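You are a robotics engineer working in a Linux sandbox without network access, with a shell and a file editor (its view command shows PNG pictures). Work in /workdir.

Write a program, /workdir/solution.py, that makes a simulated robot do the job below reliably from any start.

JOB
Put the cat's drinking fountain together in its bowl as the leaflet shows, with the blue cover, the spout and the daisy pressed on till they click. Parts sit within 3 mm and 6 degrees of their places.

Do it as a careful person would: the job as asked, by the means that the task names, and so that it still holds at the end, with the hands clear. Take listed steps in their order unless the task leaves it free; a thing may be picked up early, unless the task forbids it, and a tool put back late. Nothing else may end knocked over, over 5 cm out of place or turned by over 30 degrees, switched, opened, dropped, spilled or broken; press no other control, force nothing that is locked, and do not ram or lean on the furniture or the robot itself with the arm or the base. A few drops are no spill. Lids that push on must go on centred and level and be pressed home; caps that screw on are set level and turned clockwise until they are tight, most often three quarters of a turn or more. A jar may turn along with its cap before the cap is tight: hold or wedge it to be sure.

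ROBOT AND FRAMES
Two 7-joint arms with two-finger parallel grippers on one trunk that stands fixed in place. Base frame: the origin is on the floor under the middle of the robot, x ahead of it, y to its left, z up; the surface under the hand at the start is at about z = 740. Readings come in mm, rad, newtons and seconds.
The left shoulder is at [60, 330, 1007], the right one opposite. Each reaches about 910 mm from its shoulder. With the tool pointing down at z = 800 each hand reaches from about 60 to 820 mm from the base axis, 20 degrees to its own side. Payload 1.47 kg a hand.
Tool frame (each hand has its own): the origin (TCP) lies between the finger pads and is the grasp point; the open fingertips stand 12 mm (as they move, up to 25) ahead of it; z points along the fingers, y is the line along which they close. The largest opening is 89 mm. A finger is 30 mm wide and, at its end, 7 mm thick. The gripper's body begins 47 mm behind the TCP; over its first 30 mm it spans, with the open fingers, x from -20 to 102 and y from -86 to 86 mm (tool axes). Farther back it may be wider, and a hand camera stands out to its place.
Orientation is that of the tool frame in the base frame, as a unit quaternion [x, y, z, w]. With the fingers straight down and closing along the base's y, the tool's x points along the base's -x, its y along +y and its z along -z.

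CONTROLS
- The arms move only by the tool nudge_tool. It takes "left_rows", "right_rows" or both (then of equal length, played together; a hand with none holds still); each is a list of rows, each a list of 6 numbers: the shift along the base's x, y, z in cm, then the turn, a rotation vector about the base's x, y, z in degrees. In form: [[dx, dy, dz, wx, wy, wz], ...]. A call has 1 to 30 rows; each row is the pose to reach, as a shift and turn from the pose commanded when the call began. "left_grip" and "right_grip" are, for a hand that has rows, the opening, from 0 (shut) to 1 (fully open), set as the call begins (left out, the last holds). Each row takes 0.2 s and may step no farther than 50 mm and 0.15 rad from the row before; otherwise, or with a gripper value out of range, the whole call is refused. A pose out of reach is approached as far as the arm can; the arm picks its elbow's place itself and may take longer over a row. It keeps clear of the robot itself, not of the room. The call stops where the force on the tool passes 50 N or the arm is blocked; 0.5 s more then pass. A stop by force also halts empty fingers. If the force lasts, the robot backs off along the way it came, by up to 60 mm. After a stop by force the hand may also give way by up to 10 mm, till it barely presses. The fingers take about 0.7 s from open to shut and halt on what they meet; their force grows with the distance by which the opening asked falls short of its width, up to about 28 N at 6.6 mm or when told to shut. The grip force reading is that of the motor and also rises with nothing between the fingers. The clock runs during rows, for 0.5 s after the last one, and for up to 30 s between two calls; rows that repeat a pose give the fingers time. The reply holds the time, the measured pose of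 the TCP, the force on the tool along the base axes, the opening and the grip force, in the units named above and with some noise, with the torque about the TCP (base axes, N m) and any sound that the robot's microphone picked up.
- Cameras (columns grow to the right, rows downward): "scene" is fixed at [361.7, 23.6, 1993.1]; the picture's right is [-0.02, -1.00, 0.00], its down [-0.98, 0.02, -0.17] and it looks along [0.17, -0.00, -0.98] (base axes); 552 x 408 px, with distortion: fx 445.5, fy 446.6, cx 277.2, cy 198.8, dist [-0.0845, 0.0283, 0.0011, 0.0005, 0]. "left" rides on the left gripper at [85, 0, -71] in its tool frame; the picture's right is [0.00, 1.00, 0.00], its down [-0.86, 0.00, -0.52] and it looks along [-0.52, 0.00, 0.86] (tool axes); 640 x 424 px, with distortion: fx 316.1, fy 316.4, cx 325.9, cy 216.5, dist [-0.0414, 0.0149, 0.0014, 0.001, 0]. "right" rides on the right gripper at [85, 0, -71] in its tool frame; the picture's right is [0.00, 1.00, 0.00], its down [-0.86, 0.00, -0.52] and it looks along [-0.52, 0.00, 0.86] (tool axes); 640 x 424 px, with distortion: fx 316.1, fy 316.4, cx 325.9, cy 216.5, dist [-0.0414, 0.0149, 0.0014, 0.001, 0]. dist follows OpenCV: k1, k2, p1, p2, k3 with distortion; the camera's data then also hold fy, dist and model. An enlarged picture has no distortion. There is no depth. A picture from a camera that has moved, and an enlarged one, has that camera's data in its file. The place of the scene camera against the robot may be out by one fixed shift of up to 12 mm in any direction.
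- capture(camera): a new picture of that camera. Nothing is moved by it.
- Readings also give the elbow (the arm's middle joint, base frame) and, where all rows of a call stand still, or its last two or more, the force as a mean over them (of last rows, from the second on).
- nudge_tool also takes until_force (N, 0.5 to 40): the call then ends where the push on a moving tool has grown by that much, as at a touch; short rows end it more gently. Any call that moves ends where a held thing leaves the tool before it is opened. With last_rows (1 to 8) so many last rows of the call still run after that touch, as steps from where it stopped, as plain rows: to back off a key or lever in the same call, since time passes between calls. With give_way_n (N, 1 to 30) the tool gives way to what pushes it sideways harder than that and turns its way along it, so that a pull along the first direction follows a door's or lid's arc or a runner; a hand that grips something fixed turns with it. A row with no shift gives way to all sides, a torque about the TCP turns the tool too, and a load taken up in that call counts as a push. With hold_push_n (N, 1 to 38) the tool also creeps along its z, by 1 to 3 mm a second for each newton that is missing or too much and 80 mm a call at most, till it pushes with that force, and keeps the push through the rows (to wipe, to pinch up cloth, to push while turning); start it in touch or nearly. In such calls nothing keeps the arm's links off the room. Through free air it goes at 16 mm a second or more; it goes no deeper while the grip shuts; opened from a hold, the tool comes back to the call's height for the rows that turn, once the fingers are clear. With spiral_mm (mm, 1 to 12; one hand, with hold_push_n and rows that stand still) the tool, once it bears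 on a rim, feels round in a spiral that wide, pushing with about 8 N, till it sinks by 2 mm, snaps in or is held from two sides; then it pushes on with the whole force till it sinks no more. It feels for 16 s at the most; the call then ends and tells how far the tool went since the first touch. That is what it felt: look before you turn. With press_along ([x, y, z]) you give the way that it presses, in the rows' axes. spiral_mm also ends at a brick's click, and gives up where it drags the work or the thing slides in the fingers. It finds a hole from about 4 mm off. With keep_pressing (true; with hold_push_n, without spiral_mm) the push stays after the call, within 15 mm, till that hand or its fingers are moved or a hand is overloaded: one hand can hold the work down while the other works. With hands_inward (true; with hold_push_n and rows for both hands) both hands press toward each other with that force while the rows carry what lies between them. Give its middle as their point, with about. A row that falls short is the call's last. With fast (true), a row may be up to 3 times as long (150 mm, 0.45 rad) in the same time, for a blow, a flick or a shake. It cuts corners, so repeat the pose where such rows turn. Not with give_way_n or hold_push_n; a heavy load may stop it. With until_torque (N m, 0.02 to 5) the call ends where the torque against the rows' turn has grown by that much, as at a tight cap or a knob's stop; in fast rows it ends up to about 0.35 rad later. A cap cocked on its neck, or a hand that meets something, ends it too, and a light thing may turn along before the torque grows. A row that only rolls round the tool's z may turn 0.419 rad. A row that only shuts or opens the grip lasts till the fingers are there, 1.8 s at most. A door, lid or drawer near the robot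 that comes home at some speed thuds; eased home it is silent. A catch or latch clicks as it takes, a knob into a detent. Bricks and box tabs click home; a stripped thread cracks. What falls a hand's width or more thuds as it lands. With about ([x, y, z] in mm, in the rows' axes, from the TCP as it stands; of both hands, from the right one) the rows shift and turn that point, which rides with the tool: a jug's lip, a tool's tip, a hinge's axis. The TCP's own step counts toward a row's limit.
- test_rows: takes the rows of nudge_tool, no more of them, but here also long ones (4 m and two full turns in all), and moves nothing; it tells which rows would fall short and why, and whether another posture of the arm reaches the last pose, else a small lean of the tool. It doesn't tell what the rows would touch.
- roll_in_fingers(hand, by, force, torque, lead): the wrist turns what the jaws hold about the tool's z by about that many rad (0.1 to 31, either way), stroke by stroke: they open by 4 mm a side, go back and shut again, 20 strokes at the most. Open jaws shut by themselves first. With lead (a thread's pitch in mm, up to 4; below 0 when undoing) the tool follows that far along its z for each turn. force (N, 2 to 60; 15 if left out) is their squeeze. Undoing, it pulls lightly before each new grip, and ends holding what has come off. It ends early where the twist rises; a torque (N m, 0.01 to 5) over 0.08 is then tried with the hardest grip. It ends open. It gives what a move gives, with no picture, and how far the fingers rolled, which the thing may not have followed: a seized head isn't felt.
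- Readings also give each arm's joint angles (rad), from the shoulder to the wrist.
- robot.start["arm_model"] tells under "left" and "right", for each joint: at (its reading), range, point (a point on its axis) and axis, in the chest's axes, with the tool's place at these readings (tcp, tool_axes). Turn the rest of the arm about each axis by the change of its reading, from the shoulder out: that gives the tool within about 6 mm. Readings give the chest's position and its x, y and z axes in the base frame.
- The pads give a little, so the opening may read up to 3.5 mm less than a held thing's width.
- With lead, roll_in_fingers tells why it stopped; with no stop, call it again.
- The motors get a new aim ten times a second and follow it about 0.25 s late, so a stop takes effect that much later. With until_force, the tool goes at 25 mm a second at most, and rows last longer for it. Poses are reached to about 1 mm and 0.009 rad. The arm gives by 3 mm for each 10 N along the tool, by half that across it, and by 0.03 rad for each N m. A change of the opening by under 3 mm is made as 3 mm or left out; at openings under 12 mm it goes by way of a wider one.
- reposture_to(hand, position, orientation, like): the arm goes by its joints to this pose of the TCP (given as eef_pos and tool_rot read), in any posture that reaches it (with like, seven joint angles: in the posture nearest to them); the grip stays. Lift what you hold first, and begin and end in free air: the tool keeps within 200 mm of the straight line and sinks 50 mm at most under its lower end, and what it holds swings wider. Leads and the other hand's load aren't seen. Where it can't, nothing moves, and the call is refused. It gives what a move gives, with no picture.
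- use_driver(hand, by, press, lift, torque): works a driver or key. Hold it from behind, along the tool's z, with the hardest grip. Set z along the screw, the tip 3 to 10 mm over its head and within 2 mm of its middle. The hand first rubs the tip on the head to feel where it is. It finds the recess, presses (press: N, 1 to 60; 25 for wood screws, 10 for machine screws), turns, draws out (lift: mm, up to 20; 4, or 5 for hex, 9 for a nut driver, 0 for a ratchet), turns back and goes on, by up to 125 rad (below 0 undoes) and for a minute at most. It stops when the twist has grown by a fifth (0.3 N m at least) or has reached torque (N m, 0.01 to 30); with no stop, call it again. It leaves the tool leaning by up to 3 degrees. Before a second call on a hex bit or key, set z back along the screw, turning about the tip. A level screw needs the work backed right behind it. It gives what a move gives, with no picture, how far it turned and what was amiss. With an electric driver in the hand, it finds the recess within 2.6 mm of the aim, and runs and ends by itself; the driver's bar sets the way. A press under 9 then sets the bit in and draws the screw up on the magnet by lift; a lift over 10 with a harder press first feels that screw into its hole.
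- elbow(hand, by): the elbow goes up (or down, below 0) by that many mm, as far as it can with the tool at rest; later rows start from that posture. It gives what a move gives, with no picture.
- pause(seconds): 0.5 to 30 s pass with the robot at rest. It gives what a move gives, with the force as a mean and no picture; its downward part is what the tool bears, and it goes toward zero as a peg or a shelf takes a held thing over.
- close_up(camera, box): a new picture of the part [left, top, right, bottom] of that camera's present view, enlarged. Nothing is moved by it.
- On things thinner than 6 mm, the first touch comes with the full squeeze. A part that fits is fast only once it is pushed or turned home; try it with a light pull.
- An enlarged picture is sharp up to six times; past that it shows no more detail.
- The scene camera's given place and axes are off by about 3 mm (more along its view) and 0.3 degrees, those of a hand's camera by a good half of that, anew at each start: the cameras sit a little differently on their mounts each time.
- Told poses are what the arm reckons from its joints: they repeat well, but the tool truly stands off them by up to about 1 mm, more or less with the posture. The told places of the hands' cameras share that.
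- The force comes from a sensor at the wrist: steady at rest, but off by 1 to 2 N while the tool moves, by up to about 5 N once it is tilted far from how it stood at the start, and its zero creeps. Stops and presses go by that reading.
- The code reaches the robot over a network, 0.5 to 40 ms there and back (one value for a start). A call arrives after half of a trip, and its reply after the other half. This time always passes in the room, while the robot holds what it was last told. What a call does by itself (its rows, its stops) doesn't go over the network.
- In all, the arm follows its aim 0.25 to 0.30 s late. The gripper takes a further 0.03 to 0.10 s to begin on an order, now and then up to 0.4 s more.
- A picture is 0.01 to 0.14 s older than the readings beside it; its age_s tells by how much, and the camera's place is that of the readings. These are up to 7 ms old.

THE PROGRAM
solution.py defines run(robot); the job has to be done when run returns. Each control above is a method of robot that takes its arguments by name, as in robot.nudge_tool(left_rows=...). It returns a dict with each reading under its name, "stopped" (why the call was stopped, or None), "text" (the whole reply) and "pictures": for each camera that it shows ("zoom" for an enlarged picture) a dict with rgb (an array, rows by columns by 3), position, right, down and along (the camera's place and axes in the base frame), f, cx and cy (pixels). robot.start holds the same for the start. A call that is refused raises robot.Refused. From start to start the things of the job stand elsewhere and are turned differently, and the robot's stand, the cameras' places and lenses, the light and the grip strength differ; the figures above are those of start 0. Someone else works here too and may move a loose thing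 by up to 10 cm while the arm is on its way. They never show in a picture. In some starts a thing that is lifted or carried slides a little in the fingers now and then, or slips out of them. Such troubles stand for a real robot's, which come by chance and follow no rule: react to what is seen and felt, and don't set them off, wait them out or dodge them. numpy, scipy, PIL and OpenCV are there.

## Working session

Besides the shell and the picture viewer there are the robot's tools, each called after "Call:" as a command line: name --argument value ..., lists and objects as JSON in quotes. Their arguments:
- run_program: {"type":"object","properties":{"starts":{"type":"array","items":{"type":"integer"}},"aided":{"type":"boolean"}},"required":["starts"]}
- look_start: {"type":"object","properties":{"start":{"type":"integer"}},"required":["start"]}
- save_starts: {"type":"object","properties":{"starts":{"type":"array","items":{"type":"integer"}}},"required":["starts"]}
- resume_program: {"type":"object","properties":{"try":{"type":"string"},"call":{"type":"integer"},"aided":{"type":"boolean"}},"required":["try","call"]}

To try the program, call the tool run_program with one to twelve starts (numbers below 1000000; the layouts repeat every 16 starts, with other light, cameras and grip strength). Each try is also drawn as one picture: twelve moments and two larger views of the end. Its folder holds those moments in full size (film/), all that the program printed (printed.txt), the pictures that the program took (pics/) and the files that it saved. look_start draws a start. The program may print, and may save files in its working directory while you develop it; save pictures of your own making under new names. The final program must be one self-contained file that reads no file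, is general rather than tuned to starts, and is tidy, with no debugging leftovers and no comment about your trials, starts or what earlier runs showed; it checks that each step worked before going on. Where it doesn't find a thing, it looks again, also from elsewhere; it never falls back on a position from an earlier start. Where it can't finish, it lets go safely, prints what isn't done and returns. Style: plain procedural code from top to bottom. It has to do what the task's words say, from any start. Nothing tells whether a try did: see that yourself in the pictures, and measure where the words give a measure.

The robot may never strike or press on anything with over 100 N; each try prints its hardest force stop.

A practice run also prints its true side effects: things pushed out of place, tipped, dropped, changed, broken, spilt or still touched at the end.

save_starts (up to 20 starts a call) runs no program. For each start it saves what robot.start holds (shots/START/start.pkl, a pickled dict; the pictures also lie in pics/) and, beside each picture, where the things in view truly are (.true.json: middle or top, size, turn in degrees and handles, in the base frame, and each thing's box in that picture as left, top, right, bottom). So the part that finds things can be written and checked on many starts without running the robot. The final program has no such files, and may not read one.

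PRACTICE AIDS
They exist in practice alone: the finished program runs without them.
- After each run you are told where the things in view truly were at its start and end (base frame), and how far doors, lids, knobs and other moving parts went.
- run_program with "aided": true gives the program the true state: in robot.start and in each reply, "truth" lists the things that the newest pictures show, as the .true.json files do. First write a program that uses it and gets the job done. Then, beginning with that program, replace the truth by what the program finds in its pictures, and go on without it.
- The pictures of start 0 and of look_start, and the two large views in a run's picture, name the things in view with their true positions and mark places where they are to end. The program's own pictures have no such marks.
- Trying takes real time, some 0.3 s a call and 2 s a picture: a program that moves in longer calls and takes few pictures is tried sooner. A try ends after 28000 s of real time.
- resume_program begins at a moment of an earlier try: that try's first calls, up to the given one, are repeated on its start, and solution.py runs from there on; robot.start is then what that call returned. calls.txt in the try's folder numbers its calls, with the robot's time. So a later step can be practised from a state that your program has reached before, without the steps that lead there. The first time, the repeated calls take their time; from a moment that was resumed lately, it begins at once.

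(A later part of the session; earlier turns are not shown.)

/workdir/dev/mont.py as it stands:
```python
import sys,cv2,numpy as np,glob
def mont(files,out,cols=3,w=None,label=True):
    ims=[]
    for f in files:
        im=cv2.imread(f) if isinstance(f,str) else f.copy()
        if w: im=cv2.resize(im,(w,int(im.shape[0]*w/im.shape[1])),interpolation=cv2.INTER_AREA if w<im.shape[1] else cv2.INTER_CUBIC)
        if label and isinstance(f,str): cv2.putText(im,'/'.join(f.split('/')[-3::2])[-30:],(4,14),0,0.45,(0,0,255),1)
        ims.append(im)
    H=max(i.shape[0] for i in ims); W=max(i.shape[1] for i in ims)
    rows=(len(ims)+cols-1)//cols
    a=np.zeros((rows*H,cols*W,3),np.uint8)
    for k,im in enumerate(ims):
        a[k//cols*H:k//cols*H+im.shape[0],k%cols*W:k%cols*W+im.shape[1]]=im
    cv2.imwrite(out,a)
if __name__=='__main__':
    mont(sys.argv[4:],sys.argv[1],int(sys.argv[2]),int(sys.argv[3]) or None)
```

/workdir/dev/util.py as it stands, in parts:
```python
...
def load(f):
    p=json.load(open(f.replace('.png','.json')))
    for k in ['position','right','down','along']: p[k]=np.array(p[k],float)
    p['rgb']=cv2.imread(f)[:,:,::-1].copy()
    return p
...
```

Call:
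run_program --starts '[0,4,7]' --aided true

```text
start 0: the program crashed; ended at 121 s after 77 calls; force stops 0; side effects: none; picture: runs/012_start0/film.png
truly, at the start (base frame, mm): cordless pump motor middle [555.0, 206.0, 756.0], turned 174.0 degrees; pump rotor middle [425.0, -96.0, 753.0], turned -178.0 degrees; foam ring middle [462.0, 99.0, 749.0], turned -107.0 degrees; filter tray middle [768.0, 250.0, 753.0], turned 12.0 degrees; carbon filter middle [575.0, 386.0, 752.0], turned 163.0 degrees; carbon filter middle [486.0, -357.0, 752.0], turned -124.0 degrees; drinking dish middle [839.0, -380.0, 748.0], turned 30.0 degrees; rotor cover middle [490.0, -96.0, 753.0], turned 33.0 degrees; riser spout middle [569.0, -146.0, 779.0], turned -101.0 degrees; plastic daisy middle [836.0, -29.0, 754.0], turned 122.0 degrees; fountain bowl middle [630.0, 0.0, 785.0], turned -90.0 degrees
truly, at the end (base frame, mm): cordless pump motor middle [555.0, 206.0, 756.0], turned 174.0 degrees; pump rotor middle [425.0, -96.0, 753.0], turned -178.0 degrees; foam ring middle [462.0, 99.0, 749.0], turned -107.0 degrees; filter tray middle [768.0, 250.0, 753.0], turned 12.0 degrees; carbon filter middle [575.0, 386.0, 752.0], turned 163.0 degrees; carbon filter middle [486.0, -357.0, 752.0], turned -124.0 degrees; drinking dish middle [836.0, -384.0, 748.0], turned 28.0 degrees; rotor cover middle [490.0, -96.0, 753.0], turned 33.0 degrees; riser spout middle [569.0, -146.0, 779.0], turned -101.0 degrees; plastic daisy middle [836.0, -29.0, 754.0], turned 122.0 degrees

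move [ 686.5 -376.5  818.3] err [-1.2  0.5 -0.5] [-0.02 -0.01  0.08] t=105.7 r p=[685.3, -376.0, 817.8] F=[-0.9, -0.9, -1.6] M=[0.14, -0.02, 0.05] gap=4.8 gf=26.3 stop=None []
move [ 736.5 -376.5  818.3] err [-0.8  0.9 -1. ] [-0.02 -0.01  0.08] t=107.3 r p=[735.7, -375.6, 817.3] F=[-1.1, -1.0, -1.7] M=[0.15, -0.02, 0.06] gap=4.8 gf=27.0 stop=None []
DISH [835.0, -383.0, 797.0] 0 [788.0, 805.0] gap 4.8
move [ 736.5 -376.5  898.3] err [-0.5  0.7 -0.3] [-0.02 -0.01  0.08] t=108.7 r p=[736.0, -375.8, 898.0] F=[-0.9, -0.9, -2.0] M=[0.14, -0.01, 0.03] gap=4.8 gf=26.6 stop=None []
DISH [835.0, -384.0, 877.0] 0 [868.0, 886.0] gap 4.8
move [ 736.5 -376.5  798.3] err [-0.8  0.5 -0.4] [-0.02 -0.01  0.08] t=110.7 r p=[735.7, -376.0, 797.9] F=[-1.1, -0.9, -1.6] M=[0.14, -0.01, 0.04] gap=4.8 gf=26.6 stop=None []
DISH [835.0, -384.0, 777.0] 0 [768.0, 786.0] gap 4.8
move [ 736.5 -376.5  763.3] err [-0.2  0.8  5. ] [-0.1  -0.09  0.06] t=113.7 r p=[736.3, -375.7, 768.3] F=[-0.7, -0.8, -0.2] M=[0.07, -0.05, 0.04] gap=4.8 gf=26.4 stop=stopped in row 12 (right hand): the force on the tool changed by as much as was asked; the commanded pose now lies on the row's line, as far along as the tool got ["stopped in row 12 (right hand): the force on the tool changed by as much as was asked; the commanded pose now lies on the row's line, as far along as the tool got"]
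move [ 736.3 -375.7  768.3] err [0.  0.  0.1] [0. 0. 0.] t=115.1 r p=[736.3, -375.7, 768.4] F=[-1.0, -0.9, -0.4] M=[0.13, -0.16, 0.06] gap=14.0 gf=0.1 stop=None []
move [ 698.9 -373.2  861. ] err [-0.6 -0.1 -0.4] [-0.01 -0.16  0.  ] t=116.4 r p=[698.3, -373.3, 860.6] F=[-0.9, -1.0, -0.8] M=[0.16, -0.16, 0.05] gap=14.0 gf=0.1 stop=None []
move [ 698.9 -373.2  950. ] err [-0.1 -0.3  0.5] [0. 0. 0.] t=117.5 r p=[698.8, -373.5, 950.5] F=[-1.0, -1.0, -0.5] M=[0.13, -0.15, 0.05] gap=14.0 gf=0.2 stop=None []
move [ 420. -380.  980.] err [-0.4 -0.2  0.2] [ 0.23 -0.28 -0.12] t=121.4 r p=[419.6, -380.2, 980.2] F=[0.0, 0.0, -0.2] M=[0.02, 0.01, -0.01] gap=14.0 gf=0.0 stop=None []
Traceback (most recent call last):
  File "solution.py", line 155, in run
    B=np.array([t['centre'] for t in T if 'bowl' in t['name']][0])
               ~~~~~~~~~~~~~~~~~~~~~~~~~~~~~~~~~~~~~~~~~~~~~~~^^^
IndexError: list index out of range

start 4: the program ran to its end; ended at 241 s after 159 calls; force stops 1, the hardest at 53 N; side effects: none; picture: runs/012_start4/film.png
truly, at the start (base frame, mm): cordless pump motor middle [734.0, 254.0, 756.0], turned 92.0 degrees; pump rotor middle [409.0, 125.0, 753.0], turned -124.0 degrees; foam ring middle [374.0, -136.0, 749.0], turned 86.0 degrees; filter tray middle [735.0, 455.0, 753.0], turned -118.0 degrees; carbon filter middle [520.0, 307.0, 752.0], turned 153.0 degrees; carbon filter middle [473.0, -307.0, 752.0], turned 60.0 degrees; drinking dish middle [769.0, -248.0, 748.0], turned 64.0 degrees; rotor cover middle [470.0, 121.0, 753.0], turned -130.0 degrees; riser spout middle [568.0, -74.0, 779.0], turned -117.0 degrees; plastic daisy middle [435.0, -28.0, 754.0], turned -57.0 degrees; fountain bowl middle [630.0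, 100.0, 785.0], turned -90.0 degrees
truly, at the end (base frame, mm): cordless pump motor middle [734.0, 254.0, 756.0], turned 92.0 degrees; pump rotor middle [409.0, 125.0, 753.0], turned -124.0 degrees; foam ring middle [374.0, -136.0, 749.0], turned 86.0 degrees; filter tray middle [735.0, 455.0, 753.0], turned -118.0 degrees; carbon filter middle [520.0, 307.0, 752.0], turned 153.0 degrees; carbon filter middle [473.0, -307.0, 752.0], turned 60.0 degrees; drinking dish middle [765.0, -249.0, 748.0], turned 64.0 degrees; rotor cover middle [470.0, 121.0, 753.0], turned -130.0 degrees; riser spout middle [568.0, -74.0, 779.0], turned -117.0 degrees; plastic daisy middle [435.0, -28.0, 754.0], turned -57.0 degrees; fountain bowl middle [630.0, 100.0, 785.0], turned -90.0 degrees
-550.   764.6] err [0.1 0.1 0. ] [ 0.   -0.11  0.  ] t=225.4 r p=[719.6, -549.9, 764.6] F=[0.0, 0.1, -0.3] M=[0.0, 0.0, 0.0] gap=0.0 gf=22.6 stop=None ['stops so far: 1, the hardest at 53 N']
move [ 719.5 -550.   764.6] err [0.1 0.  0. ] [ 0.   -0.11  0.  ] t=226.8 r p=[719.6, -550.0, 764.6] F=[-0.1, 0.0, -0.2] M=[-0.01, -0.01, 0.0] gap=0.0 gf=22.6 stop=None ['stops so far: 1, the hardest at 53 N']
move [ 719.5 -550.   760.6] err [ 0.5 -0.1  3.9] [ 0.   -0.23  0.  ] t=228.1 r p=[720.0, -550.1, 764.5] F=[-2.5, 0.6, 5.2] M=[0.05, 0.03, 0.02] gap=0.0 gf=22.6 stop=None ['stops so far: 1, the hardest at 53 N']
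move [ 719.5 -550.   756.6] err [ 0.8 -0.3  7.9] [ 0.11 -0.23  0.  ] t=229.5 r p=[720.3, -550.3, 764.5] F=[-6.0, 1.7, 11.0] M=[0.07, 0.13, 0.01] gap=0.0 gf=22.8 stop=None ['stops so far: 1, the hardest at 53 N']
move [ 719.5 -550.   752.6] err [ 0.8 -0.3 11.9] [-0.   -0.23 -0.11] t=230.8 r p=[720.3, -550.3, 764.5] F=[-7.9, 1.7, 16.4] M=[0.1, 0.24, 0.04] gap=0.0 gf=22.8 stop=None ['stops so far: 1, the hardest at 53 N']
move [ 719.5 -550.   748.6] err [ 0.8 -0.3 15.9] [ 0.11 -0.23 -0.11] t=232.2 r p=[720.3, -550.3, 764.5] F=[-11.5, 2.6, 22.0] M=[0.13, 0.32, 0.06] gap=0.0 gf=23.1 stop=None ['stops so far: 1, the hardest at 53 N']
move [ 719.5 -550.   756.6] err [ 0.8 -0.3  7.9] [-0.   -0.23 -0.11] t=233.6 r p=[720.3, -550.3, 764.5] F=[-4.6, 0.7, 10.7] M=[0.06, 0.13, 0.02] gap=0.0 gf=22.7 stop=None ['stops so far: 1, the hardest at 53 N']
move [ 719.5 -550.   764.6] err [ 0.1  0.6 -0.3] [ 0.   -0.11  0.  ] t=234.9 r p=[719.6, -549.4, 764.3] F=[-0.3, 0.3, 0.4] M=[-0.06, -0.04, 0.0] gap=0.0 gf=23.0 stop=None ['stops so far: 1, the hardest at 53 N']
move [ 719.5 -550.   766.6] err [ 0.3  0.2 -0.2] [ 0.   -0.11  0.  ] t=236.3 r p=[719.8, -549.8, 766.4] F=[0.4, 0.2, 0.3] M=[-0.04, 0.06, 0.0] gap=0.0 gf=23.0 stop=None ['stops so far: 1, the hardest at 53 N']
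move [ 720. -550.  900.] err [0.  0.5 1.3] [ 0.   -0.23  0.  ] t=237.5 r p=[720.0, -549.5, 901.3] F=[0.1, 0.4, 0.6] M=[-0.06, 0.03, 0.0] gap=0.0 gf=22.6 stop=None ['stops so far: 1, the hardest at 53 N']
move [ 720. -550.  950.] err [0.2 0.2 0.2] [ 0.   -0.23  0.  ] t=238.6 r p=[720.2, -549.8, 950.2] F=[0.5, 0.4, -0.4] M=[-0.05, 0.08, 0.0] gap=0.0 gf=22.3 stop=None ['stops so far: 1, the hardest at 53 N']
move [ 420. -380.  980.] err [-0.1  0.2 -0.8] [ 0.15 -0.07 -0.01] t=241.3 r p=[419.9, -379.8, 979.2] F=[0.3, 0.0, -0.1] M=[-0.02, 0.05, 0.0] gap=0.0 gf=22.9 stop=None ['stops so far: 1, the hardest at 53 N']

start 7: the program crashed; ended at 121 s after 77 calls; force stops 0; side effects: none; picture: runs/012_start7/film.png
truly, at the start (base frame, mm): cordless pump motor middle [439.0, -53.0, 756.0], turned 65.0 degrees; pump rotor middle [474.0, 113.0, 753.0], turned -163.0 degrees; foam ring middle [648.0, -221.0, 749.0], turned -171.0 degrees; filter tray middle [741.0, 196.0, 753.0], turned 0.0 degrees; carbon filter middle [512.0, 343.0, 752.0], turned -177.0 degrees; carbon filter middle [449.0, -173.0, 752.0], turned 69.0 degrees; drinking dish middle [751.0, -398.0, 748.0], turned -102.0 degrees; rotor cover middle [597.0, 248.0, 753.0], turned 172.0 degrees; riser spout middle [754.0, -62.0, 779.0], turned -67.0 degrees; plastic daisy middle [816.0, -75.0, 754.0], turned -10.0 degrees; fountain bowl middle [630.0, 0.0, 785.0], turned -90.0 degrees
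truly, at the end (base frame, mm): cordless pump motor middle [439.0, -53.0, 756.0], turned 65.0 degrees; pump rotor middle [474.0, 113.0, 753.0], turned -163.0 degrees; foam ring middle [648.0, -221.0, 749.0], turned -171.0 degrees; filter tray middle [741.0, 196.0, 753.0], turned 0.0 degrees; carbon filter middle [512.0, 343.0, 752.0], turned -177.0 degrees; carbon filter middle [449.0, -173.0, 752.0], turned 69.0 degrees; drinking dish middle [746.0, -399.0, 748.0], turned -103.0 degrees; rotor cover middle [597.0, 248.0, 753.0], turned 172.0 degrees; riser spout middle [754.0, -62.0, 779.0], turned -67.0 degrees; plastic daisy middle [816.0, -75.0, 754.0], turned -10.0 degrees
99.0, 796.0] 1 [786.0, 806.0] gap 3.6
move [ 596.4 -389.1  818.6] err [-0.3  0.6 -1.1] [ 0.16 -0.34 -0.05] t=105.5 r p=[596.1, -388.5, 817.5] F=[0.0, -0.2, -1.3] M=[0.04, 0.14, 0.02] gap=3.6 gf=25.7 stop=None []
move [ 646.4 -389.1  818.6] err [ 0.   0.5 -0.6] [-0.18 -0.34 -0.04] t=107.1 r p=[646.4, -388.6, 818.0] F=[0.2, -0.8, -1.6] M=[0.11, 0.15, 0.04] gap=3.6 gf=26.3 stop=None []
DISH [745.0, -399.0, 796.0] 1 [786.0, 806.0] gap 3.6
move [ 646.4 -389.1  898.6] err [ 0.1  0.3 -0.2] [-0.18 -0.34 -0.04] t=108.5 r p=[646.5, -388.8, 898.4] F=[0.4, -0.2, -1.6] M=[0.04, 0.19, 0.02] gap=3.6 gf=25.8 stop=None []
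DISH [745.0, -399.0, 876.0] 1 [866.0, 886.0] gap 3.6
move [ 646.4 -389.1  798.6] err [ 0.2  0.2 -0.6] [-0.18 -0.34 -0.04] t=110.5 r p=[646.6, -388.9, 798.0] F=[0.2, -0.3, -1.5] M=[0.05, 0.16, 0.03] gap=4.0 gf=25.5 stop=None []
DISH [745.0, -399.0, 776.0] 1 [766.0, 786.0] gap 4.0
move [ 646.4 -389.1  763.6] err [0.4 0.5 4.8] [-0.24 -0.58 -0.21] t=113.5 r p=[646.8, -388.6, 768.4] F=[0.8, -0.7, -0.2] M=[0.07, 0.1, 0.03] gap=3.6 gf=26.2 stop=stopped in row 12 (right hand): the force on the tool changed by as much as was asked; the commanded pose now lies on the row's line, as far along as the tool got ["stopped in row 12 (right hand): the force on the tool changed by as much as was asked; the commanded pose now lies on the row's line, as far along as the tool got"]
move [ 646.8 -388.6  768.4] err [0. 0. 0.] [0. 0. 0.] t=114.9 r p=[646.8, -388.6, 768.4] F=[0.2, -0.4, -0.1] M=[0.05, 0.03, 0.02] gap=14.0 gf=0.0 stop=None []
move [ 609.5 -384.9  861.1] err [-0.6 -0.1 -0.2] [0. 0. 0.] t=116.2 r p=[608.9, -385.0, 860.9] F=[0.0, -0.3, -0.2] M=[0.03, 0.0, 0.02] gap=14.0 gf=0.1 stop=None []
move [ 609.5 -384.9  950. ] err [0.3 0.5 0.1] [0.21 0.07 0.2 ] t=117.2 r p=[609.8, -384.4, 950.1] F=[0.3, 0.0, 0.0] M=[0.0, 0.04, 0.0] gap=14.0 gf=0.0 stop=None []
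move [ 420. -380.  980.] err [0.  0.4 0.3] [-0.39 -0.26 -0.01] t=121.3 r p=[420.0, -379.6, 980.3] F=[-0.2, 0.1, 0.3] M=[-0.02, -0.03, 0.0] gap=14.0 gf=0.1 stop=None []
Traceback (most recent call last):
  File "solution.py", line 155, in run
    B=np.array([t['centre'] for t in T if 'bowl' in t['name']][0])
               ~~~~~~~~~~~~~~~~~~~~~~~~~~~~~~~~~~~~~~~~~~~~~~~^^^
IndexError: list index out of range
```

```bash
cd /workdir; for d in runs/012*; do echo $d; grep -E "DISH|ROLL|heard|left the" $d/printed.txt | cut -c1-100 | awk '{printf "%s | ", $0} /ROLL/{print ""}' | cut -c1-700; done
```

```text
runs/012_start0
DISH [839.0, -380.0, 748.0] 0 [740.0, 756.0] gap 88.8 | ROLL 27 tip [-1.39464662 -1.12794309  2.19751627] | 
ROLL 27 tip [-1.6095114  -0.11415203  3.12007989] | 
DISH [837.0, -381.0, 754.0] 4 [737.0, 771.0] gap 4.8 | DISH [837.0, -381.0, 784.0] 4 [767.0, 801.0] gap 4.8 | DISH [837.0, -381.0, 803.0] 4 [787.0, 820.0] gap 4.8 | DISH [837.0, -381.0, 804.0] 4 [786.0, 821.0] gap 4.8 | DISH [837.0, -382.0, 883.0] 4 [866.0, 901.0] gap 4.8 | DISH [837.0, -382.0, 783.0] 4 [766.0, 800.0] gap 4.8 | DISH [838.0, -382.0, 748.0] 0 [740.0, 756.0] gap 14.0 | ROLL 22 tip [-0.40374526  0.73649711  1.78791344] | 
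ROLL 22 tip [-1.28100852 -0.85165496  2.22763432] | 
DISH [836.0, -384.0, 748.0] 0 [740.0, 756.0] gap 4.8 | DISH [836.0, -383.0, 777.0] 0 [769.0, 785.0] gap 4.8 | DISH [836.0, -383.0, 797.0] 0 [788.0, 806.0] gap 4.8 | DISH [836.0, -383.0, 797.0] 0 [789.0, 806.0] gap 4.8 | DISH [836.0, -383.0, 877.0] 0 [868.0, 886.0] gap 4.8 | DISH [836.0, -383.0, 777.0] 0 [768.0, 786.0] gap 4.8 | DISH [837.0, -383.0, 748.0] 0 [740.0, 756.0] gap 14.0 | ROLL 22 tip [-0.71294599 -0.39976044  1.58791344] | 
ROLL 22 tip [-0.99019289 -0.28767024  2.42763432] | 
DISH [836.0, -384.0, 748.0] 0 [740.0, 756.0] gap 4.8 | DISH [834.0, -384.0, 777.0] 0 [769.0, 786.0] gap 4.8 | DISH [835.0, -384.0, 797.0] 0 [789.0, 805.0] gap 4.8 | DISH [835.0, -383.0, 797.0] 0 [788.0, 805.0] gap 4.8 | DISH [835.0, -384.0, 877.0] 0 [868.0, 886.0] gap 4.8 | DISH [835.0, -384.0, 777.0] 0 [768.0, 786.0] gap 4.8 | 
runs/012_start4
DISH [769.0, -248.0, 748.0] 0 [740.0, 756.0] gap 88.7 | ROLL 27 tip [-1.36022077 -0.09102694  2.59751627] | 
ROLL 27 tip [-1.97410198 -0.31576356  3.42007989] | 
DISH [767.0, -248.0, 754.0] 4 [737.0, 770.0] gap 4.7 | DISH [767.0, -248.0, 783.0] 4 [767.0, 800.0] gap 4.7 | DISH [767.0, -249.0, 803.0] 4 [787.0, 819.0] gap 4.7 | DISH [767.0, -248.0, 803.0] 4 [787.0, 820.0] gap 4.7 | DISH [767.0, -248.0, 884.0] 4 [867.0, 900.0] gap 4.7 | DISH [766.0, -249.0, 783.0] 4 [767.0, 800.0] gap 4.7 | DISH [768.0, -248.0, 748.0] 0 [740.0, 756.0] gap 13.9 | ROLL 22 tip [-1.1447971  -0.80434091  1.88791344] | 
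ROLL 22 tip [-1.52127616 -0.82478057  2.72763432] | 
DISH [766.0, -248.0, 748.0] 0 [740.0, 756.0] gap 4.7 | DISH [766.0, -248.0, 778.0] 0 [769.0, 786.0] gap 4.7 | DISH [766.0, -248.0, 797.0] 0 [788.0, 806.0] gap 4.7 | DISH [766.0, -248.0, 797.0] 0 [788.0, 806.0] gap 4.7 | DISH [766.0, -248.0, 877.0] 0 [868.0, 886.0] gap 4.7 | DISH [766.0, -248.0, 777.0] 0 [768.0, 786.0] gap 4.7 | DISH [767.0, -249.0, 748.0] 0 [740.0, 756.0] gap 13.9 | ROLL 22 tip [-1.8306844   0.37314648  1.78791344] | 
ROLL 22 tip [-1.80718855 -0.64707535  2.82763432] | 
DISH [765.0, -250.0, 748.0] 0 [740.0, 756.0] gap 4.7 | DISH [765.0, -249.0, 777.0] 0 [769.0, 786.0] gap 4.7 | DISH [765.0, -250.0, 796.0] 0 [787.0, 805.0] gap 4.7 | DISH [764.0, -249.0, 796.0] 1 [787.0, 806.0] gap 4.7 | DISH [765.0, -248.0, 877.0] 1 [867.0, 886.0] gap 4.7 | DISH [765.0, -249.0, 776.0] 1 [766.0, 786.0] gap 4.7 | 
runs/012_start7
DISH [751.0, -398.0, 748.0] 0 [740.0, 756.0] gap 88.9 | ROLL 27 tip [-1.37528746  0.01898632  2.49751627] | 
ROLL 27 tip [-2.08955936  0.14007241  3.32007989] | 
DISH [748.0, -398.0, 753.0] 3 [739.0, 768.0] gap 4.0 | DISH [748.0, -398.0, 783.0] 3 [768.0, 797.0] gap 4.0 | DISH [748.0, -397.0, 802.0] 3 [788.0, 817.0] gap 4.0 | DISH [749.0, -398.0, 803.0] 3 [788.0, 818.0] gap 4.0 | DISH [748.0, -398.0, 883.0] 3 [868.0, 898.0] gap 4.0 | DISH [748.0, -398.0, 782.0] 3 [768.0, 797.0] gap 4.0 | DISH [749.0, -398.0, 748.0] 0 [740.0, 756.0] gap 14.0 | ROLL 22 tip [-0.86440621  0.68632746  1.68791344] | 
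ROLL 22 tip [-1.24120601  0.7037765   2.62763432] | 
DISH [747.0, -397.0, 748.0] 0 [740.0, 756.0] gap 4.0 | DISH [747.0, -397.0, 776.0] 1 [767.0, 786.0] gap 4.0 | DISH [747.0, -397.0, 796.0] 1 [786.0, 805.0] gap 4.0 | DISH [747.0, -397.0, 795.0] 1 [785.0, 805.0] gap 4.0 | DISH [747.0, -397.0, 876.0] 1 [866.0, 886.0] gap 4.0 | DISH [747.0, -397.0, 775.0] 1 [765.0, 786.0] gap 4.0 | DISH [748.0, -398.0, 748.0] 0 [740.0, 756.0] gap 14.0 | ROLL 22 tip [-1.76580139 -0.8277987   1.78791344] | 
ROLL 22 tip [-2.34259871 -0.91032455  2.72763432] | 
DISH [745.0, -399.0, 748.0] 0 [740.0, 756.0] gap 3.6 | DISH [745.0, -399.0, 777.0] 1 [767.0, 786.0] gap 3.6 | DISH [745.0, -399.0, 796.0] 1 [786.0, 806.0] gap 3.6 | DISH [745.0, -399.0, 796.0] 1 [786.0, 806.0] gap 3.6 | DISH [745.0, -399.0, 876.0] 1 [866.0, 886.0] gap 3.6 | DISH [745.0, -399.0, 776.0] 1 [766.0, 786.0] gap 4.0 | 
```

```bash
cd /workdir; grep -n "53 N" runs/012_start4/printed.txt | head -1 | cut -c1-400; python3 - <<'EOF'
import pickle,json,numpy as np
np.set_printoptions(precision=3,suppress=True,linewidth=200)
s=pickle.load(open('shots/4/start.pkl','rb'))
print(s.keys()); print(json.dumps(s['arm_model'])[:2500])
L=json.load(open('runs/012_start4/press.json'))
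from scipy.spatial.transform import Rotation as Rot
for l in L:
    d=np.array(l['p'])-l['cp']; w=np.degrees((Rot.from_quat(l['q'])*Rot.from_quat(l['cq']).inv()).as_rotvec())
    print(l['h'][0],np.array(l['cp']).round(),d,w,l['F'],l['M'],np.array(l['j']))
EOF
```

```text
128:move [ 400.1 -449.6  752.5] err [ 0.8 -0.7 12.3] [-0. -0. -0.] t=191.7 r p=[400.9, -450.3, 764.8] F=[-2.7, 0.0, 5.2] M=[-0.06, 0.03, -0.03] gap=0.0 gf=22.3 stop=stopped in row 3 (right hand): the force on the tool passed its limit at 53 N (the readings are from after the stop); the commanded pose is now the measured one ['stops so far: 1, the hardest at 53 N', 'stopped in row 3 (right hand): t
dict_keys(['stopped', 'text', 't', 'left_eef_pos', 'left_tool_rot', 'left_force', 'left_moment', 'left_finger_gap', 'left_grasp_force', 'left_joint angles', 'left_elbow', 'right_eef_pos', 'right_tool_rot', 'right_force', 'right_moment', 'right_finger_gap', 'right_grasp_force', 'right_joint angles', 'right_elbow', 'chest position', 'chest axes', 'pictures', 'arm_model'])
{"left": {"at": [1.13429, -0.38345, -0.72257, 1.99683, -0.25203, 1.44234, -2.65918], "range": [[-3.05433, 3.05433], [-2.02458, 2.05949], [-3.05433, 3.05433], [-0.05236, 3.15905], [-3.05433, 3.05433], [-1.65806, 3.10669], [-3.05433, 3.05433]], "point": [[60.0, 330.0, 0.0], [60.0, 330.0, 0.0], [13.6, 429.4, 271.7], [60.5, 410.9, 286.5], [379.0, 266.2, 317.2], [379.0, 266.2, 317.2], [446.4, 231.0, 220.2]], "axis": [[0.0, 0.0, -1.0], [0.9062, 0.4228, 0.0], [0.1582, -0.3391, -0.9274], [0.4205, 0.8729, -0.2475], [-0.8789, 0.4595, 0.1276], [0.4633, 0.8862, -0.0001], [-0.0005, 0.0004, 1.0]], "slides": [false, false, false, false, false, false, false], "tcp": [446.5, 230.9, 70.4], "tool_axes": [[-1.0, -0.0006, -0.0005], [-0.0006, 1.0, -0.0004], [0.0005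, -0.0004, -1.0]]}, "right": {"at": [1.42977, -0.51889, -0.83654, 2.08532, -0.38153, 1.431, -2.42269], "range": [[-3.05433, 3.05433], [-2.02458, 2.05949], [-3.05433, 3.05433], [-0.05236, 3.15905], [-3.05433, 3.05433], [-1.65806, 3.10669], [-3.05433, 3.05433]], "point": [[60.0, -330.0, 0.0], [60.0, -330.0, 0.0], [39.6, -473.9, 254.4], [82.5, -449.1, 271.9], [364.2, -240.8, 295.8], [364.2, -240.8, 295.8], [421.5, -190.7, 198.9]], "axis": [[0.0, 0.0, 1.0], [-0.9901, 0.1406, 0.0], [-0.0697, -0.491, 0.8684], [-0.5728, 0.7324, 0.3681], [0.7453, 0.6523, -0.1381], [-0.6587, 0.7524, -0.0008], [0.0014, 0.0002, -1.0]], "slides": [false, false, false, false, false, false, false], "tcp": [421.7, -190.7, 49.1], "tool_axes": [[-1.0, -0.0002, -0.0014], [-0.0002, 1.0, 0.0002], [0.0014, 0.0002, -1.0]]}}
l [400. 250. 765.] [0. 0. 0.] [ 0.    -0.     0.115] [0.1, -0.1, 0.0] [0.02, 0.01, 0.01] [ 0.457  0.058 -0.218  2.686  0.021  0.401  0.216]
l [400. 250. 761.] [0.1 0.  4. ] [-0.115  0.     0.115] [-4.1, 1.2, 10.5] [0.03, 0.06, -0.01] [ 0.456  0.058 -0.218  2.684  0.023  0.401  0.215]
l [400. 250. 757.] [0.1 0.  7.9] [-0.115  0.     0.115] [-8.6, 2.4, 21.8] [0.06, 0.16, -0.01] [ 0.456  0.059 -0.218  2.684  0.023  0.401  0.213]
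l [400. 250. 753.] [ 0.1  0.  11.9] [-0.115  0.     0.115] [-12.9, 3.4, 32.6] [0.1, 0.23, -0.01] [ 0.456  0.061 -0.218  2.683  0.024  0.401  0.213]
l [400. 250. 749.] [ 0.1  0.  15.9] [-0.115  0.     0.115] [-17.1, 4.4, 43.4] [0.12, 0.34, 0.0] [ 0.457  0.061 -0.218  2.683  0.024  0.401  0.211]
l [400. 250. 757.] [0.2 0.  7.9] [-0.115  0.     0.115] [-8.6, 2.5, 21.8] [0.07, 0.17, 0.0] [ 0.456  0.059 -0.216  2.684  0.023  0.401  0.213]
l [400. 250. 765.] [ 0.2 -0.1  0. ] [ 0.    -0.     0.115] [0.1, -0.1, 0.2] [0.01, -0.02, 0.01] [ 0.454  0.058 -0.216  2.684  0.021  0.401  0.216]
l [400. 250. 767.] [ 0.4 -0.1  0.1] [ 0.    -0.     0.115] [0.0, -0.2, 0.1] [0.03, 0.01, 0.01] [ 0.454  0.051 -0.216  2.684  0.016  0.408  0.22 ]
l [480. 550. 764.] [ 0.  -0.1  0. ] [ 0.099 -0.057 -0.   ] [-0.1, -0.3, 0.2] [0.04, 0.01, 0.01] [ 0.12   0.44  -0.592  2.211  0.433  0.604 -1.833]
l [480. 550. 760.] [ 0.1 -0.1  4. ] [0. 0. 0.] [-3.6, -2.4, 9.2] [0.01, 0.11, 0.01] [ 0.119  0.44  -0.592  2.21   0.433  0.604 -1.831]
l [480. 550. 756.] [ 0.1 -0.1  8. ] [0. 0. 0.] [-7.2, -4.4, 18.3] [-0.03, 0.2, 0.0] [ 0.117  0.442 -0.59   2.208  0.433  0.606 -1.833]
l [480. 550. 752.] [ 0.1 -0.1 11.9] [0. 0. 0.] [-10.7, -6.5, 27.4] [-0.06, 0.31, -0.01] [ 0.115  0.443 -0.588  2.208  0.435  0.606 -1.833]
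l [480. 550. 748.] [ 0.2  0.  15.9] [0. 0. 0.] [-14.1, -8.7, 36.5] [-0.07, 0.41, -0.01] [ 0.113  0.445 -0.588  2.206  0.435  0.607 -1.833]
l [480. 550. 756.] [ 0.2 -0.1  8. ] [0. 0. 0.] [-7.4, -4.5, 18.3] [-0.02, 0.21, 0.01] [ 0.113  0.442 -0.586  2.208  0.431  0.606 -1.829]
l [480. 550. 764.] [0.2 0.  0. ] [ 0.099 -0.057 -0.   ] [-0.1, -0.2, 0.1] [0.04, 0.0, 0.0] [ 0.113  0.438 -0.586  2.211  0.428  0.602 -1.829]
l [480. 550. 766.] [ 0.  -0.3  0. ] [0. 0. 0.] [-0.1, -0.1, -0.4] [0.02, -0.02, 0.0] [ 0.115  0.433 -0.59   2.211  0.422  0.607 -1.824]
l [640. 551. 764.] [0.  0.  0.1] [ 0.  0. -0.] [-0.1, -0.2, 0.0] [0.03, 0.01, 0.0] [ 0.122  0.878 -0.639  1.527  0.604  0.937 -0.71 ]
l [640. 551. 760.] [0.1 0.  4. ] [ 0.  0. -0.] [-3.4, -1.8, 6.6] [-0.03, 0.12, 0.01] [ 0.12   0.88  -0.637  1.524  0.602  0.939 -0.709]
l [640. 551. 756.] [0.1 0.  8. ] [ 0.115 -0.     0.   ] [-5.0, -2.3, 12.5] [-0.04, 0.23, 0.01] [ 0.12   0.88  -0.637  1.525  0.602  0.937 -0.709]
l [640. 551. 752.] [ 0.1  0.  12. ] [-0.    -0.     0.115] [-8.6, -4.0, 19.1] [-0.09, 0.34, 0.0] [ 0.119  0.881 -0.635  1.524  0.602  0.939 -0.709]
l [640. 551. 748.] [ 0.1  0.1 16. ] [-0.    -0.     0.115] [-12.1, -5.8, 25.9] [-0.13, 0.43, 0.0] [ 0.117  0.881 -0.634  1.522  0.602  0.939 -0.709]
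l [640. 551. 756.] [0.1 0.1 8. ] [ 0.114 -0.     0.115] [-5.0, -2.1, 12.5] [-0.06, 0.24, 0.01] [ 0.119  0.88  -0.634  1.525  0.599  0.937 -0.707]
l [640. 551. 764.] [-0.7 -1.2  0.1] [ 0.  0. -0.] [-0.1, 0.1, 0.1] [0.0, 0.02, 0.0] [ 0.12   0.874 -0.632  1.532  0.597  0.934 -0.707]
l [640. 551. 766.] [ 0.3 -0.3  0.2] [ 0.  0. -0.] [-0.1, -0.2, -0.1] [0.04, 0.0, -0.01] [ 0.119  0.873 -0.634  1.527  0.595  0.939 -0.707]
r [ 400. -450.  764.] [ 0.  -0.2  0. ] [-0.114 -0.115 -0.   ] [0.2, 0.2, 0.4] [-0.03, 0.01, 0.0] [ 1.443 -0.36  -1.883  2.602 -0.709  0.538  0.173]
r [ 400. -450.  760.] [ 0.  -0.1  3.9] [-0.115 -0.     0.   ] [-6.5, 0.8, 15.2] [0.01, -0.01, -0.02] [ 1.449 -0.36  -1.888  2.602 -0.71   0.538  0.175]
r [ 400. -450.  756.] [ 0.  -0.1  7.9] [-0.229 -0.     0.   ] [-12.0, 1.8, 30.4] [0.04, 0.08, -0.04] [ 1.454 -0.36  -1.894  2.601 -0.712  0.538  0.176]
r [ 400. -450.  752.] [ 0.8 -0.7 12.3] [-0. -0. -0.] [-2.7, 0.0, 5.2] [-0.06, 0.03, -0.03] [ 1.449 -0.361 -1.89   2.599 -0.707  0.539  0.171]
r [ 400. -450.  748.] [ 0.8 -0.6 16.2] [-0.115 -0.     0.   ] [-8.0, 1.4, 20.4] [0.0, 0.09, -0.05] [ 1.456 -0.361 -1.895  2.599 -0.71   0.539  0.173]
r [ 400. -450.  756.] [ 0.9 -0.7 11. ] [-0.115 -0.     0.   ] [0.2, 0.3, -0.3] [-0.05, 0.03, 0.0] [ 1.424 -0.354 -1.862  2.601 -0.693  0.545  0.161]
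r [ 400. -450.  764.] [ 0.9 -1.1 11.3] [-0.115 -0.     0.   ] [0.2, 0.3, 0.0] [-0.05, 0.03, 0.0] [ 1.354 -0.342 -1.782  2.604 -0.656  0.564  0.134]
r [ 400. -450.  766.] [ 0.9 -0.8 11.1] [-0.115 -0.     0.   ] [-0.1, 0.2, -0.3] [-0.05, -0.01, -0.01] [ 1.337 -0.34  -1.763  2.604 -0.648  0.569  0.129]
r [ 560. -550.  765.] [0.1 0.  0. ] [0.    0.    0.099] [0.5, 0.4, -0.1] [-0.06, 0.07, 0.01] [ 1.834 -0.927 -2.084  1.854 -0.984  0.997 -0.853]
r [ 560. -550.  761.] [0.2 0.  3.9] [ 0.157 -0.042  0.099] [-3.7, 0.7, 7.8] [0.04, 0.07, 0.04] [ 1.833 -0.929 -2.084  1.854 -0.984  0.997 -0.857]
r [ 560. -550.  757.] [ 0.2 -0.1  7.9] [ 0.157 -0.041  0.256] [-7.9, 1.2, 15.6] [0.12, 0.14, 0.06] [ 1.833 -0.93  -2.084  1.852 -0.986  0.997 -0.857]
r [ 560. -550.  753.] [ 0.2 -0.1 11.9] [ 0.157 -0.041  0.256] [-11.6, 1.7, 23.6] [0.17, 0.23, 0.07] [ 1.833 -0.932 -2.084  1.85  -0.986  0.998 -0.859]
r [ 560. -550.  749.] [ 0.2 -0.1 15.9] [ 0.157 -0.041  0.256] [-15.9, 2.1, 31.3] [0.26, 0.25, 0.09] [ 1.833 -0.934 -2.084  1.85  -0.986  0.998 -0.859]
r [ 560. -550.  757.] [0.2 0.  7.9] [ 0.115 -0.198  0.256] [-6.2, 0.3, 15.0] [0.08, 0.11, 0.09] [ 1.831 -0.932 -2.082  1.854 -0.99   0.997 -0.855]
r [ 560. -550.  765.] [0.3 0.1 0. ] [0.    0.    0.099] [0.2, 0.5, 0.2] [-0.07, 0.0, -0.01] [ 1.833 -0.93  -2.082  1.854 -0.988  1.    -0.853]
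r [ 560. -550.  767.] [0.2 0.  0.1] [0.    0.    0.099] [0.4, 0.2, -0.1] [-0.03, 0.06, 0.0] [ 1.831 -0.927 -2.079  1.854 -0.984  1.004 -0.853]
r [ 720. -550.  765.] [0.1 0.  0. ] [ 0.    -0.115  0.   ] [-0.1, 0.0, -0.2] [-0.01, -0.01, 0.0] [ 2.436 -1.223 -2.313  0.96  -0.827  1.241 -0.01 ]
r [ 720. -550.  761.] [ 0.5 -0.1  3.9] [ 0.    -0.229  0.   ] [-2.5, 0.6, 5.2] [0.05, 0.03, 0.02] [ 2.435 -1.225 -2.313  0.96  -0.827  1.239 -0.012]
r [ 720. -550.  757.] [ 0.8 -0.3  7.9] [ 0.115 -0.229  0.   ] [-6.0, 1.7, 11.0] [0.07, 0.13, 0.01] [ 2.438 -1.229 -2.311  0.953 -0.827  1.241 -0.014]
r [ 720. -550.  753.] [ 0.8 -0.3 11.9] [-0.    -0.229 -0.114] [-7.9, 1.7, 16.4] [0.1, 0.24, 0.04] [ 2.436 -1.229 -2.311  0.953 -0.829  1.241 -0.012]
r [ 720. -550.  749.] [ 0.8 -0.3 15.9] [ 0.114 -0.229 -0.114] [-11.5, 2.6, 22.0] [0.13, 0.32, 0.06] [ 2.438 -1.23  -2.309  0.951 -0.831  1.243 -0.014]
r [ 720. -550.  757.] [ 0.8 -0.3  7.9] [-0.    -0.229 -0.114] [-4.6, 0.7, 10.7] [0.06, 0.13, 0.02] [ 2.436 -1.229 -2.309  0.956 -0.833  1.241 -0.01 ]
r [ 720. -550.  765.] [ 0.1  0.6 -0.3] [ 0.    -0.115  0.   ] [-0.3, 0.3, 0.4] [-0.06, -0.04, 0.0] [ 2.435 -1.225 -2.307  0.962 -0.833  1.243 -0.009]
r [ 720. -550.  767.] [ 0.3  0.2 -0.2] [ 0.    -0.115  0.   ] [0.4, 0.2, 0.3] [-0.04, 0.06, 0.0] [ 2.433 -1.223 -2.306  0.962 -0.833  1.246 -0.009]
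```

```bash
cd /workdir; cat > dev/kin.py <<'EOF'
import numpy as np
from scipy.spatial.transform import Rotation as Rot
def rotm(a,t):
    x,y,z=a; K=np.array([[0,-z,y],[z,0,-x],[-y,x,0]])
    return np.eye(3)+np.sin(t)*K+(1-np.cos(t))*K@K
def chain(start,h):
    m=start['arm_model'][h]; C=np.array(start['chest axes']).T; o=np.array(start['chest position'])
    ax=np.array(m['axis'])@C.T; ax/=np.linalg.norm(ax,axis=1)[:,None]
    return dict(at=np.array(m['at']),rng=np.array(m['range']),pt=np.array(m['point'])@C.T+o,ax=ax,tcp=C@m['tcp']+o,R=Rot.from_matrix(C@np.array(m['tool_axes']).T).as_matrix())
def fk(m,q):
    R=np.eye(3); t=np.zeros(3); A=[]; P=[]
    for i in range(7):
        A.append(R@m['ax'][i]); P.append(R@m['pt'][i]+t)
        E=rotm(m['ax'][i],q[i]-m['at'][i])
        t=t+R@(m['pt'][i]-E@m['pt'][i]); R=R@E
    p=R@m['tcp']+t; A=np.array(A); P=np.array(P)
    J=np.vstack([np.cross(A,p-P).T,A.T])
    return p,R@m['R'],J,P
EOF
python3 - <<'EOF'
import sys; sys.path.insert(0,'dev')
from kin import *
import pickle,json
from scipy.optimize import nnls
np.set_printoptions(precision=3,suppress=True,linewidth=200)
s=pickle.load(open('shots/4/start.pkl','rb'))
L=json.load(open('runs/012_start4/press.json'))
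A=[];b=[];I=[]
for i,l in enumerate(L):
    if i%8 not in (2,3,4) or (i//8==3 and i%8>2): continue
    z=L[i//8*8]
    m=chain(s,l['h']); p,R,J,_=fk(m,l['j'])
    d=np.array(l['p'])-l['cp']; w=(Rot.from_quat(l['q'])*Rot.from_quat(l['cq']).inv()).as_rotvec()
    W=np.r_[np.array(l['F'])-z['F'],1000*(np.array(l['M'])-z['M'])]
    tau=J.T@W
    sc=np.array([1,1,1,200,200,200])
    A.append(J*tau[None,:]*sc[:,None]); b.append(np.r_[d,w]*sc); I.append((J,W))
    if i%8==2: print('fkerr',p-l['p'])
c,res=nnls(np.vstack(A),np.concatenate(b))
print('K Nm/rad',1/c/1000)
for a,bb in zip(A,b): print(bb,a@c-bb)
for J,W in I[::3]:
    print('per 10N', (J@np.diag(c)@J.T@[0,0,10,0,0,0])*[1,1,1,57.3,57.3,57.3])
EOF
```

```text
fkerr [ 0.169  0.175 -0.147]
fkerr [ 0.079 -0.075 -0.439]
fkerr [-0.345  0.887 -0.281]
fkerr [ 0.333 -0.219 -0.746]
fkerr [ 0.524 -0.316 -0.331]
fkerr [ 0.752  0.76  -0.73 ]
K Nm/rad [607.735 459.694 284.203 374.79   50.78   51.368   9.752]
[ 0.1  0.   7.9 -0.4  0.   0.4] [ 0.55  -0.464 -4.324 -0.044  0.18  -0.762]
[ 0.1  0.  11.9 -0.4  0.   0.4] [ 0.907 -0.844 -6.515 -0.291  0.232 -0.784]
[ 0.1  0.  15.9 -0.4  0.   0.4] [ 1.277 -1.221 -8.695 -0.564  0.295 -0.522]
[ 0.1 -0.1  8.   0.   0.   0. ] [ 0.813  0.097 -2.887 -1.339 -0.539 -0.296]
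[ 0.1 -0.1 11.9  0.   0.   0. ] [ 1.296 -0.028 -4.236 -2.041 -0.783 -0.601]
[ 0.2  0.  15.9  0.   0.   0. ] [ 1.868 -0.203 -5.573 -2.68  -1.143 -0.702]
[ 0.1    0.     8.     0.4   -0.001  0.   ] [ 1.741  2.652  1.284  0.225 -1.25  -0.084]
[ 0.1  0.  12.  -0.  -0.   0.4] [ 1.108  2.608  0.894  0.072 -0.649 -0.949]
[ 0.1  0.1 16.  -0.  -0.   0.4] [ 1.032  2.499  0.978 -0.391 -0.444 -1.189]
[ 0.    -0.1    7.9   -0.8   -0.001  0.001] [-0.372 -1.482 -6.532 -0.51   1.633 -1.334]
[ 0.2   -0.1    7.9    0.548 -0.145  0.892] [-0.233 -0.061 -1.456 -1.132  1.172 -0.639]
[ 0.2   -0.1   11.9    0.548 -0.145  0.892] [ 0.465  0.067 -1.737 -1.434  1.239 -0.705]
[ 0.2   -0.1   15.9    0.548 -0.145  0.892] [ 0.195  0.019 -2.72  -1.657  1.918 -0.714]
[ 0.8   -0.3    7.9    0.4   -0.8    0.001] [ 0.194  1.233  2.089  0.392  0.334 -0.469]
[ 0.8   -0.3   11.9   -0.001 -0.801 -0.398] [ 1.648 -0.211  3.79   0.222 -0.809  0.174]
[ 0.8   -0.3   15.9    0.399 -0.801 -0.399] [ 1.065  0.157  4.137  0.206 -0.228  0.248]
per 10N [ 9.052 -2.487  5.748 -0.469 -1.624 -0.001]
per 10N [ 7.828  5.411  7.454  0.83  -1.505  0.096]
per 10N [ 8.667  6.07  12.493  0.964 -1.806  0.048]
per 10N [ 7.334 -0.581  3.527 -0.122 -1.233  0.102]
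per 10N [ 9.556  0.509  9.366 -0.231 -1.707  0.15 ]
per 10N [ 9.448 -1.76  14.659 -0.295 -2.067 -0.146]
```

```bash
cd /workdir; cat > /tmp/f.py <<'EOF'
import sys; sys.path.insert(0,'dev')
from kin import *
import pickle,json
from scipy.optimize import least_squares
np.set_printoptions(precision=3,suppress=True,linewidth=200)
s=pickle.load(open('shots/4/start.pkl','rb'))
L=json.load(open('runs/012_start4/press.json'))
D=[]
for i,l in enumerate(L):
    if i%8 not in (2,4) or (i//8==3 and i%8>2): continue
    z=L[i//8*8]
    m=chain(s,l['h']); p,R,J,_=fk(m,l['j'])
    d=np.array(l['p'])-l['cp']; w=(Rot.from_quat(l['q'])*Rot.from_quat(l['cq']).inv()).as_rotvec()
    W=np.r_[np.array(l['F'])-z['F'],1000*(np.array(l['M'])-z['M'])]
    D.append((J,np.r_[d,w],W))
sc=np.array([1,1,1,.02,.02,.02])
def comp(x,J,mode):
    C=J@np.diag(np.exp(-x[:7])/1000)@J.T
    if mode: C=C+np.diag(np.exp([x[7],x[7],x[8],x[9],x[9],x[9]]))
    return C
for mode in (0,1):
    f=lambda x: np.concatenate([(np.linalg.solve(comp(x,J,mode),d)-W)*sc for J,d,W in D]+[0.01*(x-x0)])
    x0=np.r_[np.log([1000]*7),np.log([.1,.1,1e-6])]
    r=least_squares(f,x0)
    print(np.exp(r.x),r.cost)
    for J,d,W in D: print(W, np.linalg.solve(comp(r.x,J,mode),d))
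    for J,d,W in D[::2]: print('per 10N', (comp(r.x,J,mode)@[0,0,10,0,0,0])*[1,1,1,57.3,57.3,57.3])
EOF
python3 /tmp/f.py
```

```text
[  6.678 146.059  21.99   64.529   7.521  42.499   0.004   0.1     0.1     0.   ] 1879.0420913575224
[ -8.7   2.5  21.8  40.  150.  -20. ] [-10.028   2.365  20.343 256.262 146.564   0.31 ]
[-17.2   4.5  43.4 100.  330.  -10. ] [-20.193   4.767  41.131 617.376 293.      0.169]
[ -7.1  -4.1  18.1 -70.  190.  -10. ] [ -5.076  -2.986   9.347 -88.509  24.148  -0.017]
[ -14.    -8.4   36.3 -110.   400.   -20. ] [  -9.877   -5.836   18.445 -204.098   77.74     0.109]
[ -4.9  -2.1  12.5 -70.  220.   10. ] [  -3.075   -1.299    3.929 -226.137  -20.319   -0.588]
[ -12.    -5.6   25.9 -160.   420.     0. ] [  -5.295   -2.227    8.038 -653.455  256.433   -1.059]
[-12.2   1.6  30.   70.   70.  -40. ] [ -13.962    3.617   25.023 -259.709 -546.202    0.101]
[ -8.4   0.8  15.7 180.   70.   50. ] [  -1.19     0.369    3.422 -142.848  604.694   -1.419]
[-16.4   1.7  31.4 320.  180.   80. ] [  -2.758    0.898    7.05  -357.172 1182.482    1.083]
[ -5.9   1.7  11.2  80.  140.   10. ] [  -2.762    0.87     2.652 -192.841  -33.074   -0.054]
[-11.4   2.6  22.2 140.  330.   60. ] [  -5.893    1.878    5.789 -421.492   55.439   -0.264]
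per 10N [32.014 -8.307 21.516 -1.385 -4.624  0.059]
per 10N [22.915 34.047 32.58   2.915 -4.813  2.045]
per 10N [23.118 56.21  62.239  5.711 -5.973  2.296]
per 10N [32.445  4.358 18.883 -1.207 -4.011  2.273]
per 10N [65.323 34.393 71.964  0.043 -9.637  3.806]
per 10N [44.737 20.076 70.782  2.241 -8.614  0.315]
[857274.952    761.917    566.277    517.889    279.198    638.408     31.896      0.308      0.218      0.   ] 34.44647249121258
[ -8.7   2.5  21.8  40.  150.  -20. ] [ -8.413   2.668  22.306  34.332 188.091  20.032]
[-17.2   4.5  43.4 100.  330.  -10. ] [-17.049   5.385  45.05  115.985 374.936  15.055]
[ -7.1  -4.1  18.1 -70.  190.  -10. ] [ -7.397  -4.316  18.818 -20.592 205.933 -11.611]
[ -14.    -8.4   36.3 -110.   400.   -20. ] [-14.619  -8.333  37.296 -46.053 409.219 -24.921]
[ -4.9  -2.1  12.5 -70.  220.   10. ] [ -6.563  -3.657  12.687   5.611 183.887   2.352]
[ -12.    -5.6   25.9 -160.   420.     0. ] [-13.239  -7.102  25.411 -82.952 366.215  28.677]
[-12.2   1.6  30.   70.   70.  -40. ] [ -8.839   2.217  27.596   4.298 116.934 -19.735]
[ -8.4   0.8  15.7 180.   70.   50. ] [ -7.535   0.708  15.615 168.315 130.919  54.022]
[-16.4   1.7  31.4 320.  180.   80. ] [-15.529   1.622  31.62  270.213 274.402  46.948]
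[ -5.9   1.7  11.2  80.  140.   10. ] [-4.578  1.142  9.521 88.545 99.527 18.833]
[-11.4   2.6  22.2 140.  330.   60. ] [-10.945   2.819  19.93  125.929 272.482   7.228]
per 10N [ 4.065 -1.211  5.313 -0.2   -0.598  0.   ]
per 10N [ 3.944  1.854  6.355  0.201 -0.648  0.023]
per 10N [ 4.33   1.926  9.301  0.273 -0.797 -0.027]
per 10N [ 2.829 -1.083  3.882 -0.171 -0.342  0.023]
per 10N [ 3.709 -0.802  7.015 -0.254 -0.571  0.018]
per 10N [ 3.754 -1.722 10.502 -0.219 -0.81  -0.145]
```

```bash
cd /workdir/runs; ls 003_start0 004_start0 005_start4 006_start4 | grep png | tr '\n' ' '; python3 ../dev/mont.py /tmp/m.png 4 500 007_start4/z0[1-9]*.png 007_start4/z1[0-9]*.png 007_start4/z2[0-5]*.png; python3 -c "
import cv2,json;print(cv2.imread('007_start4/z01_motorpre.png').shape); d=json.load(open('007_start4/z01_motorpre.json')); d.pop('truth'); print(d)"
```

```text
film.png film.png film.png z01_spoutpre.png z02_spoutheld.png z03_spout0.png z04_spout35.png z05_coverpre.png z06_coverheld.png z07_cover0.png z08_cover35.png z09_daisypre.png z10_daisyheld.png z11_daisy0.png z12_daisy35.png z13_rotorpre.png z14_rotorheld.png z15_rotor0.png z16_rotor35.png film.png z01_daisy.png z02_dishhub.png z03_dishrim.png z04_trayhub.png z05_trayrim.png z06_motor.png z07_filter.png (422, 640, 3)
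{'position': [818.2, 257.3, 848.8], 'right': [0.0363, -0.9993, -0.0], 'down': [-0.8555, -0.0311, 0.5168], 'along': [-0.5165, -0.0188, -0.856], 'f': 645.1, 'cx': 320.3, 'cy': 81.7, 'age_s': 0.049, 'left_eef_pos': [734.1, 254.1, 777.2], 'left_tool_rot': [1.0, 0.018, 0.001, 0.0], 'left_finger_gap': 66.0, 'right_eef_pos': [400.0, -399.9, 999.9], 'right_tool_rot': [0.866, 0.501, 0.001, 0.0], 'right_finger_gap': 88.7, 'hand': 'left'}
```

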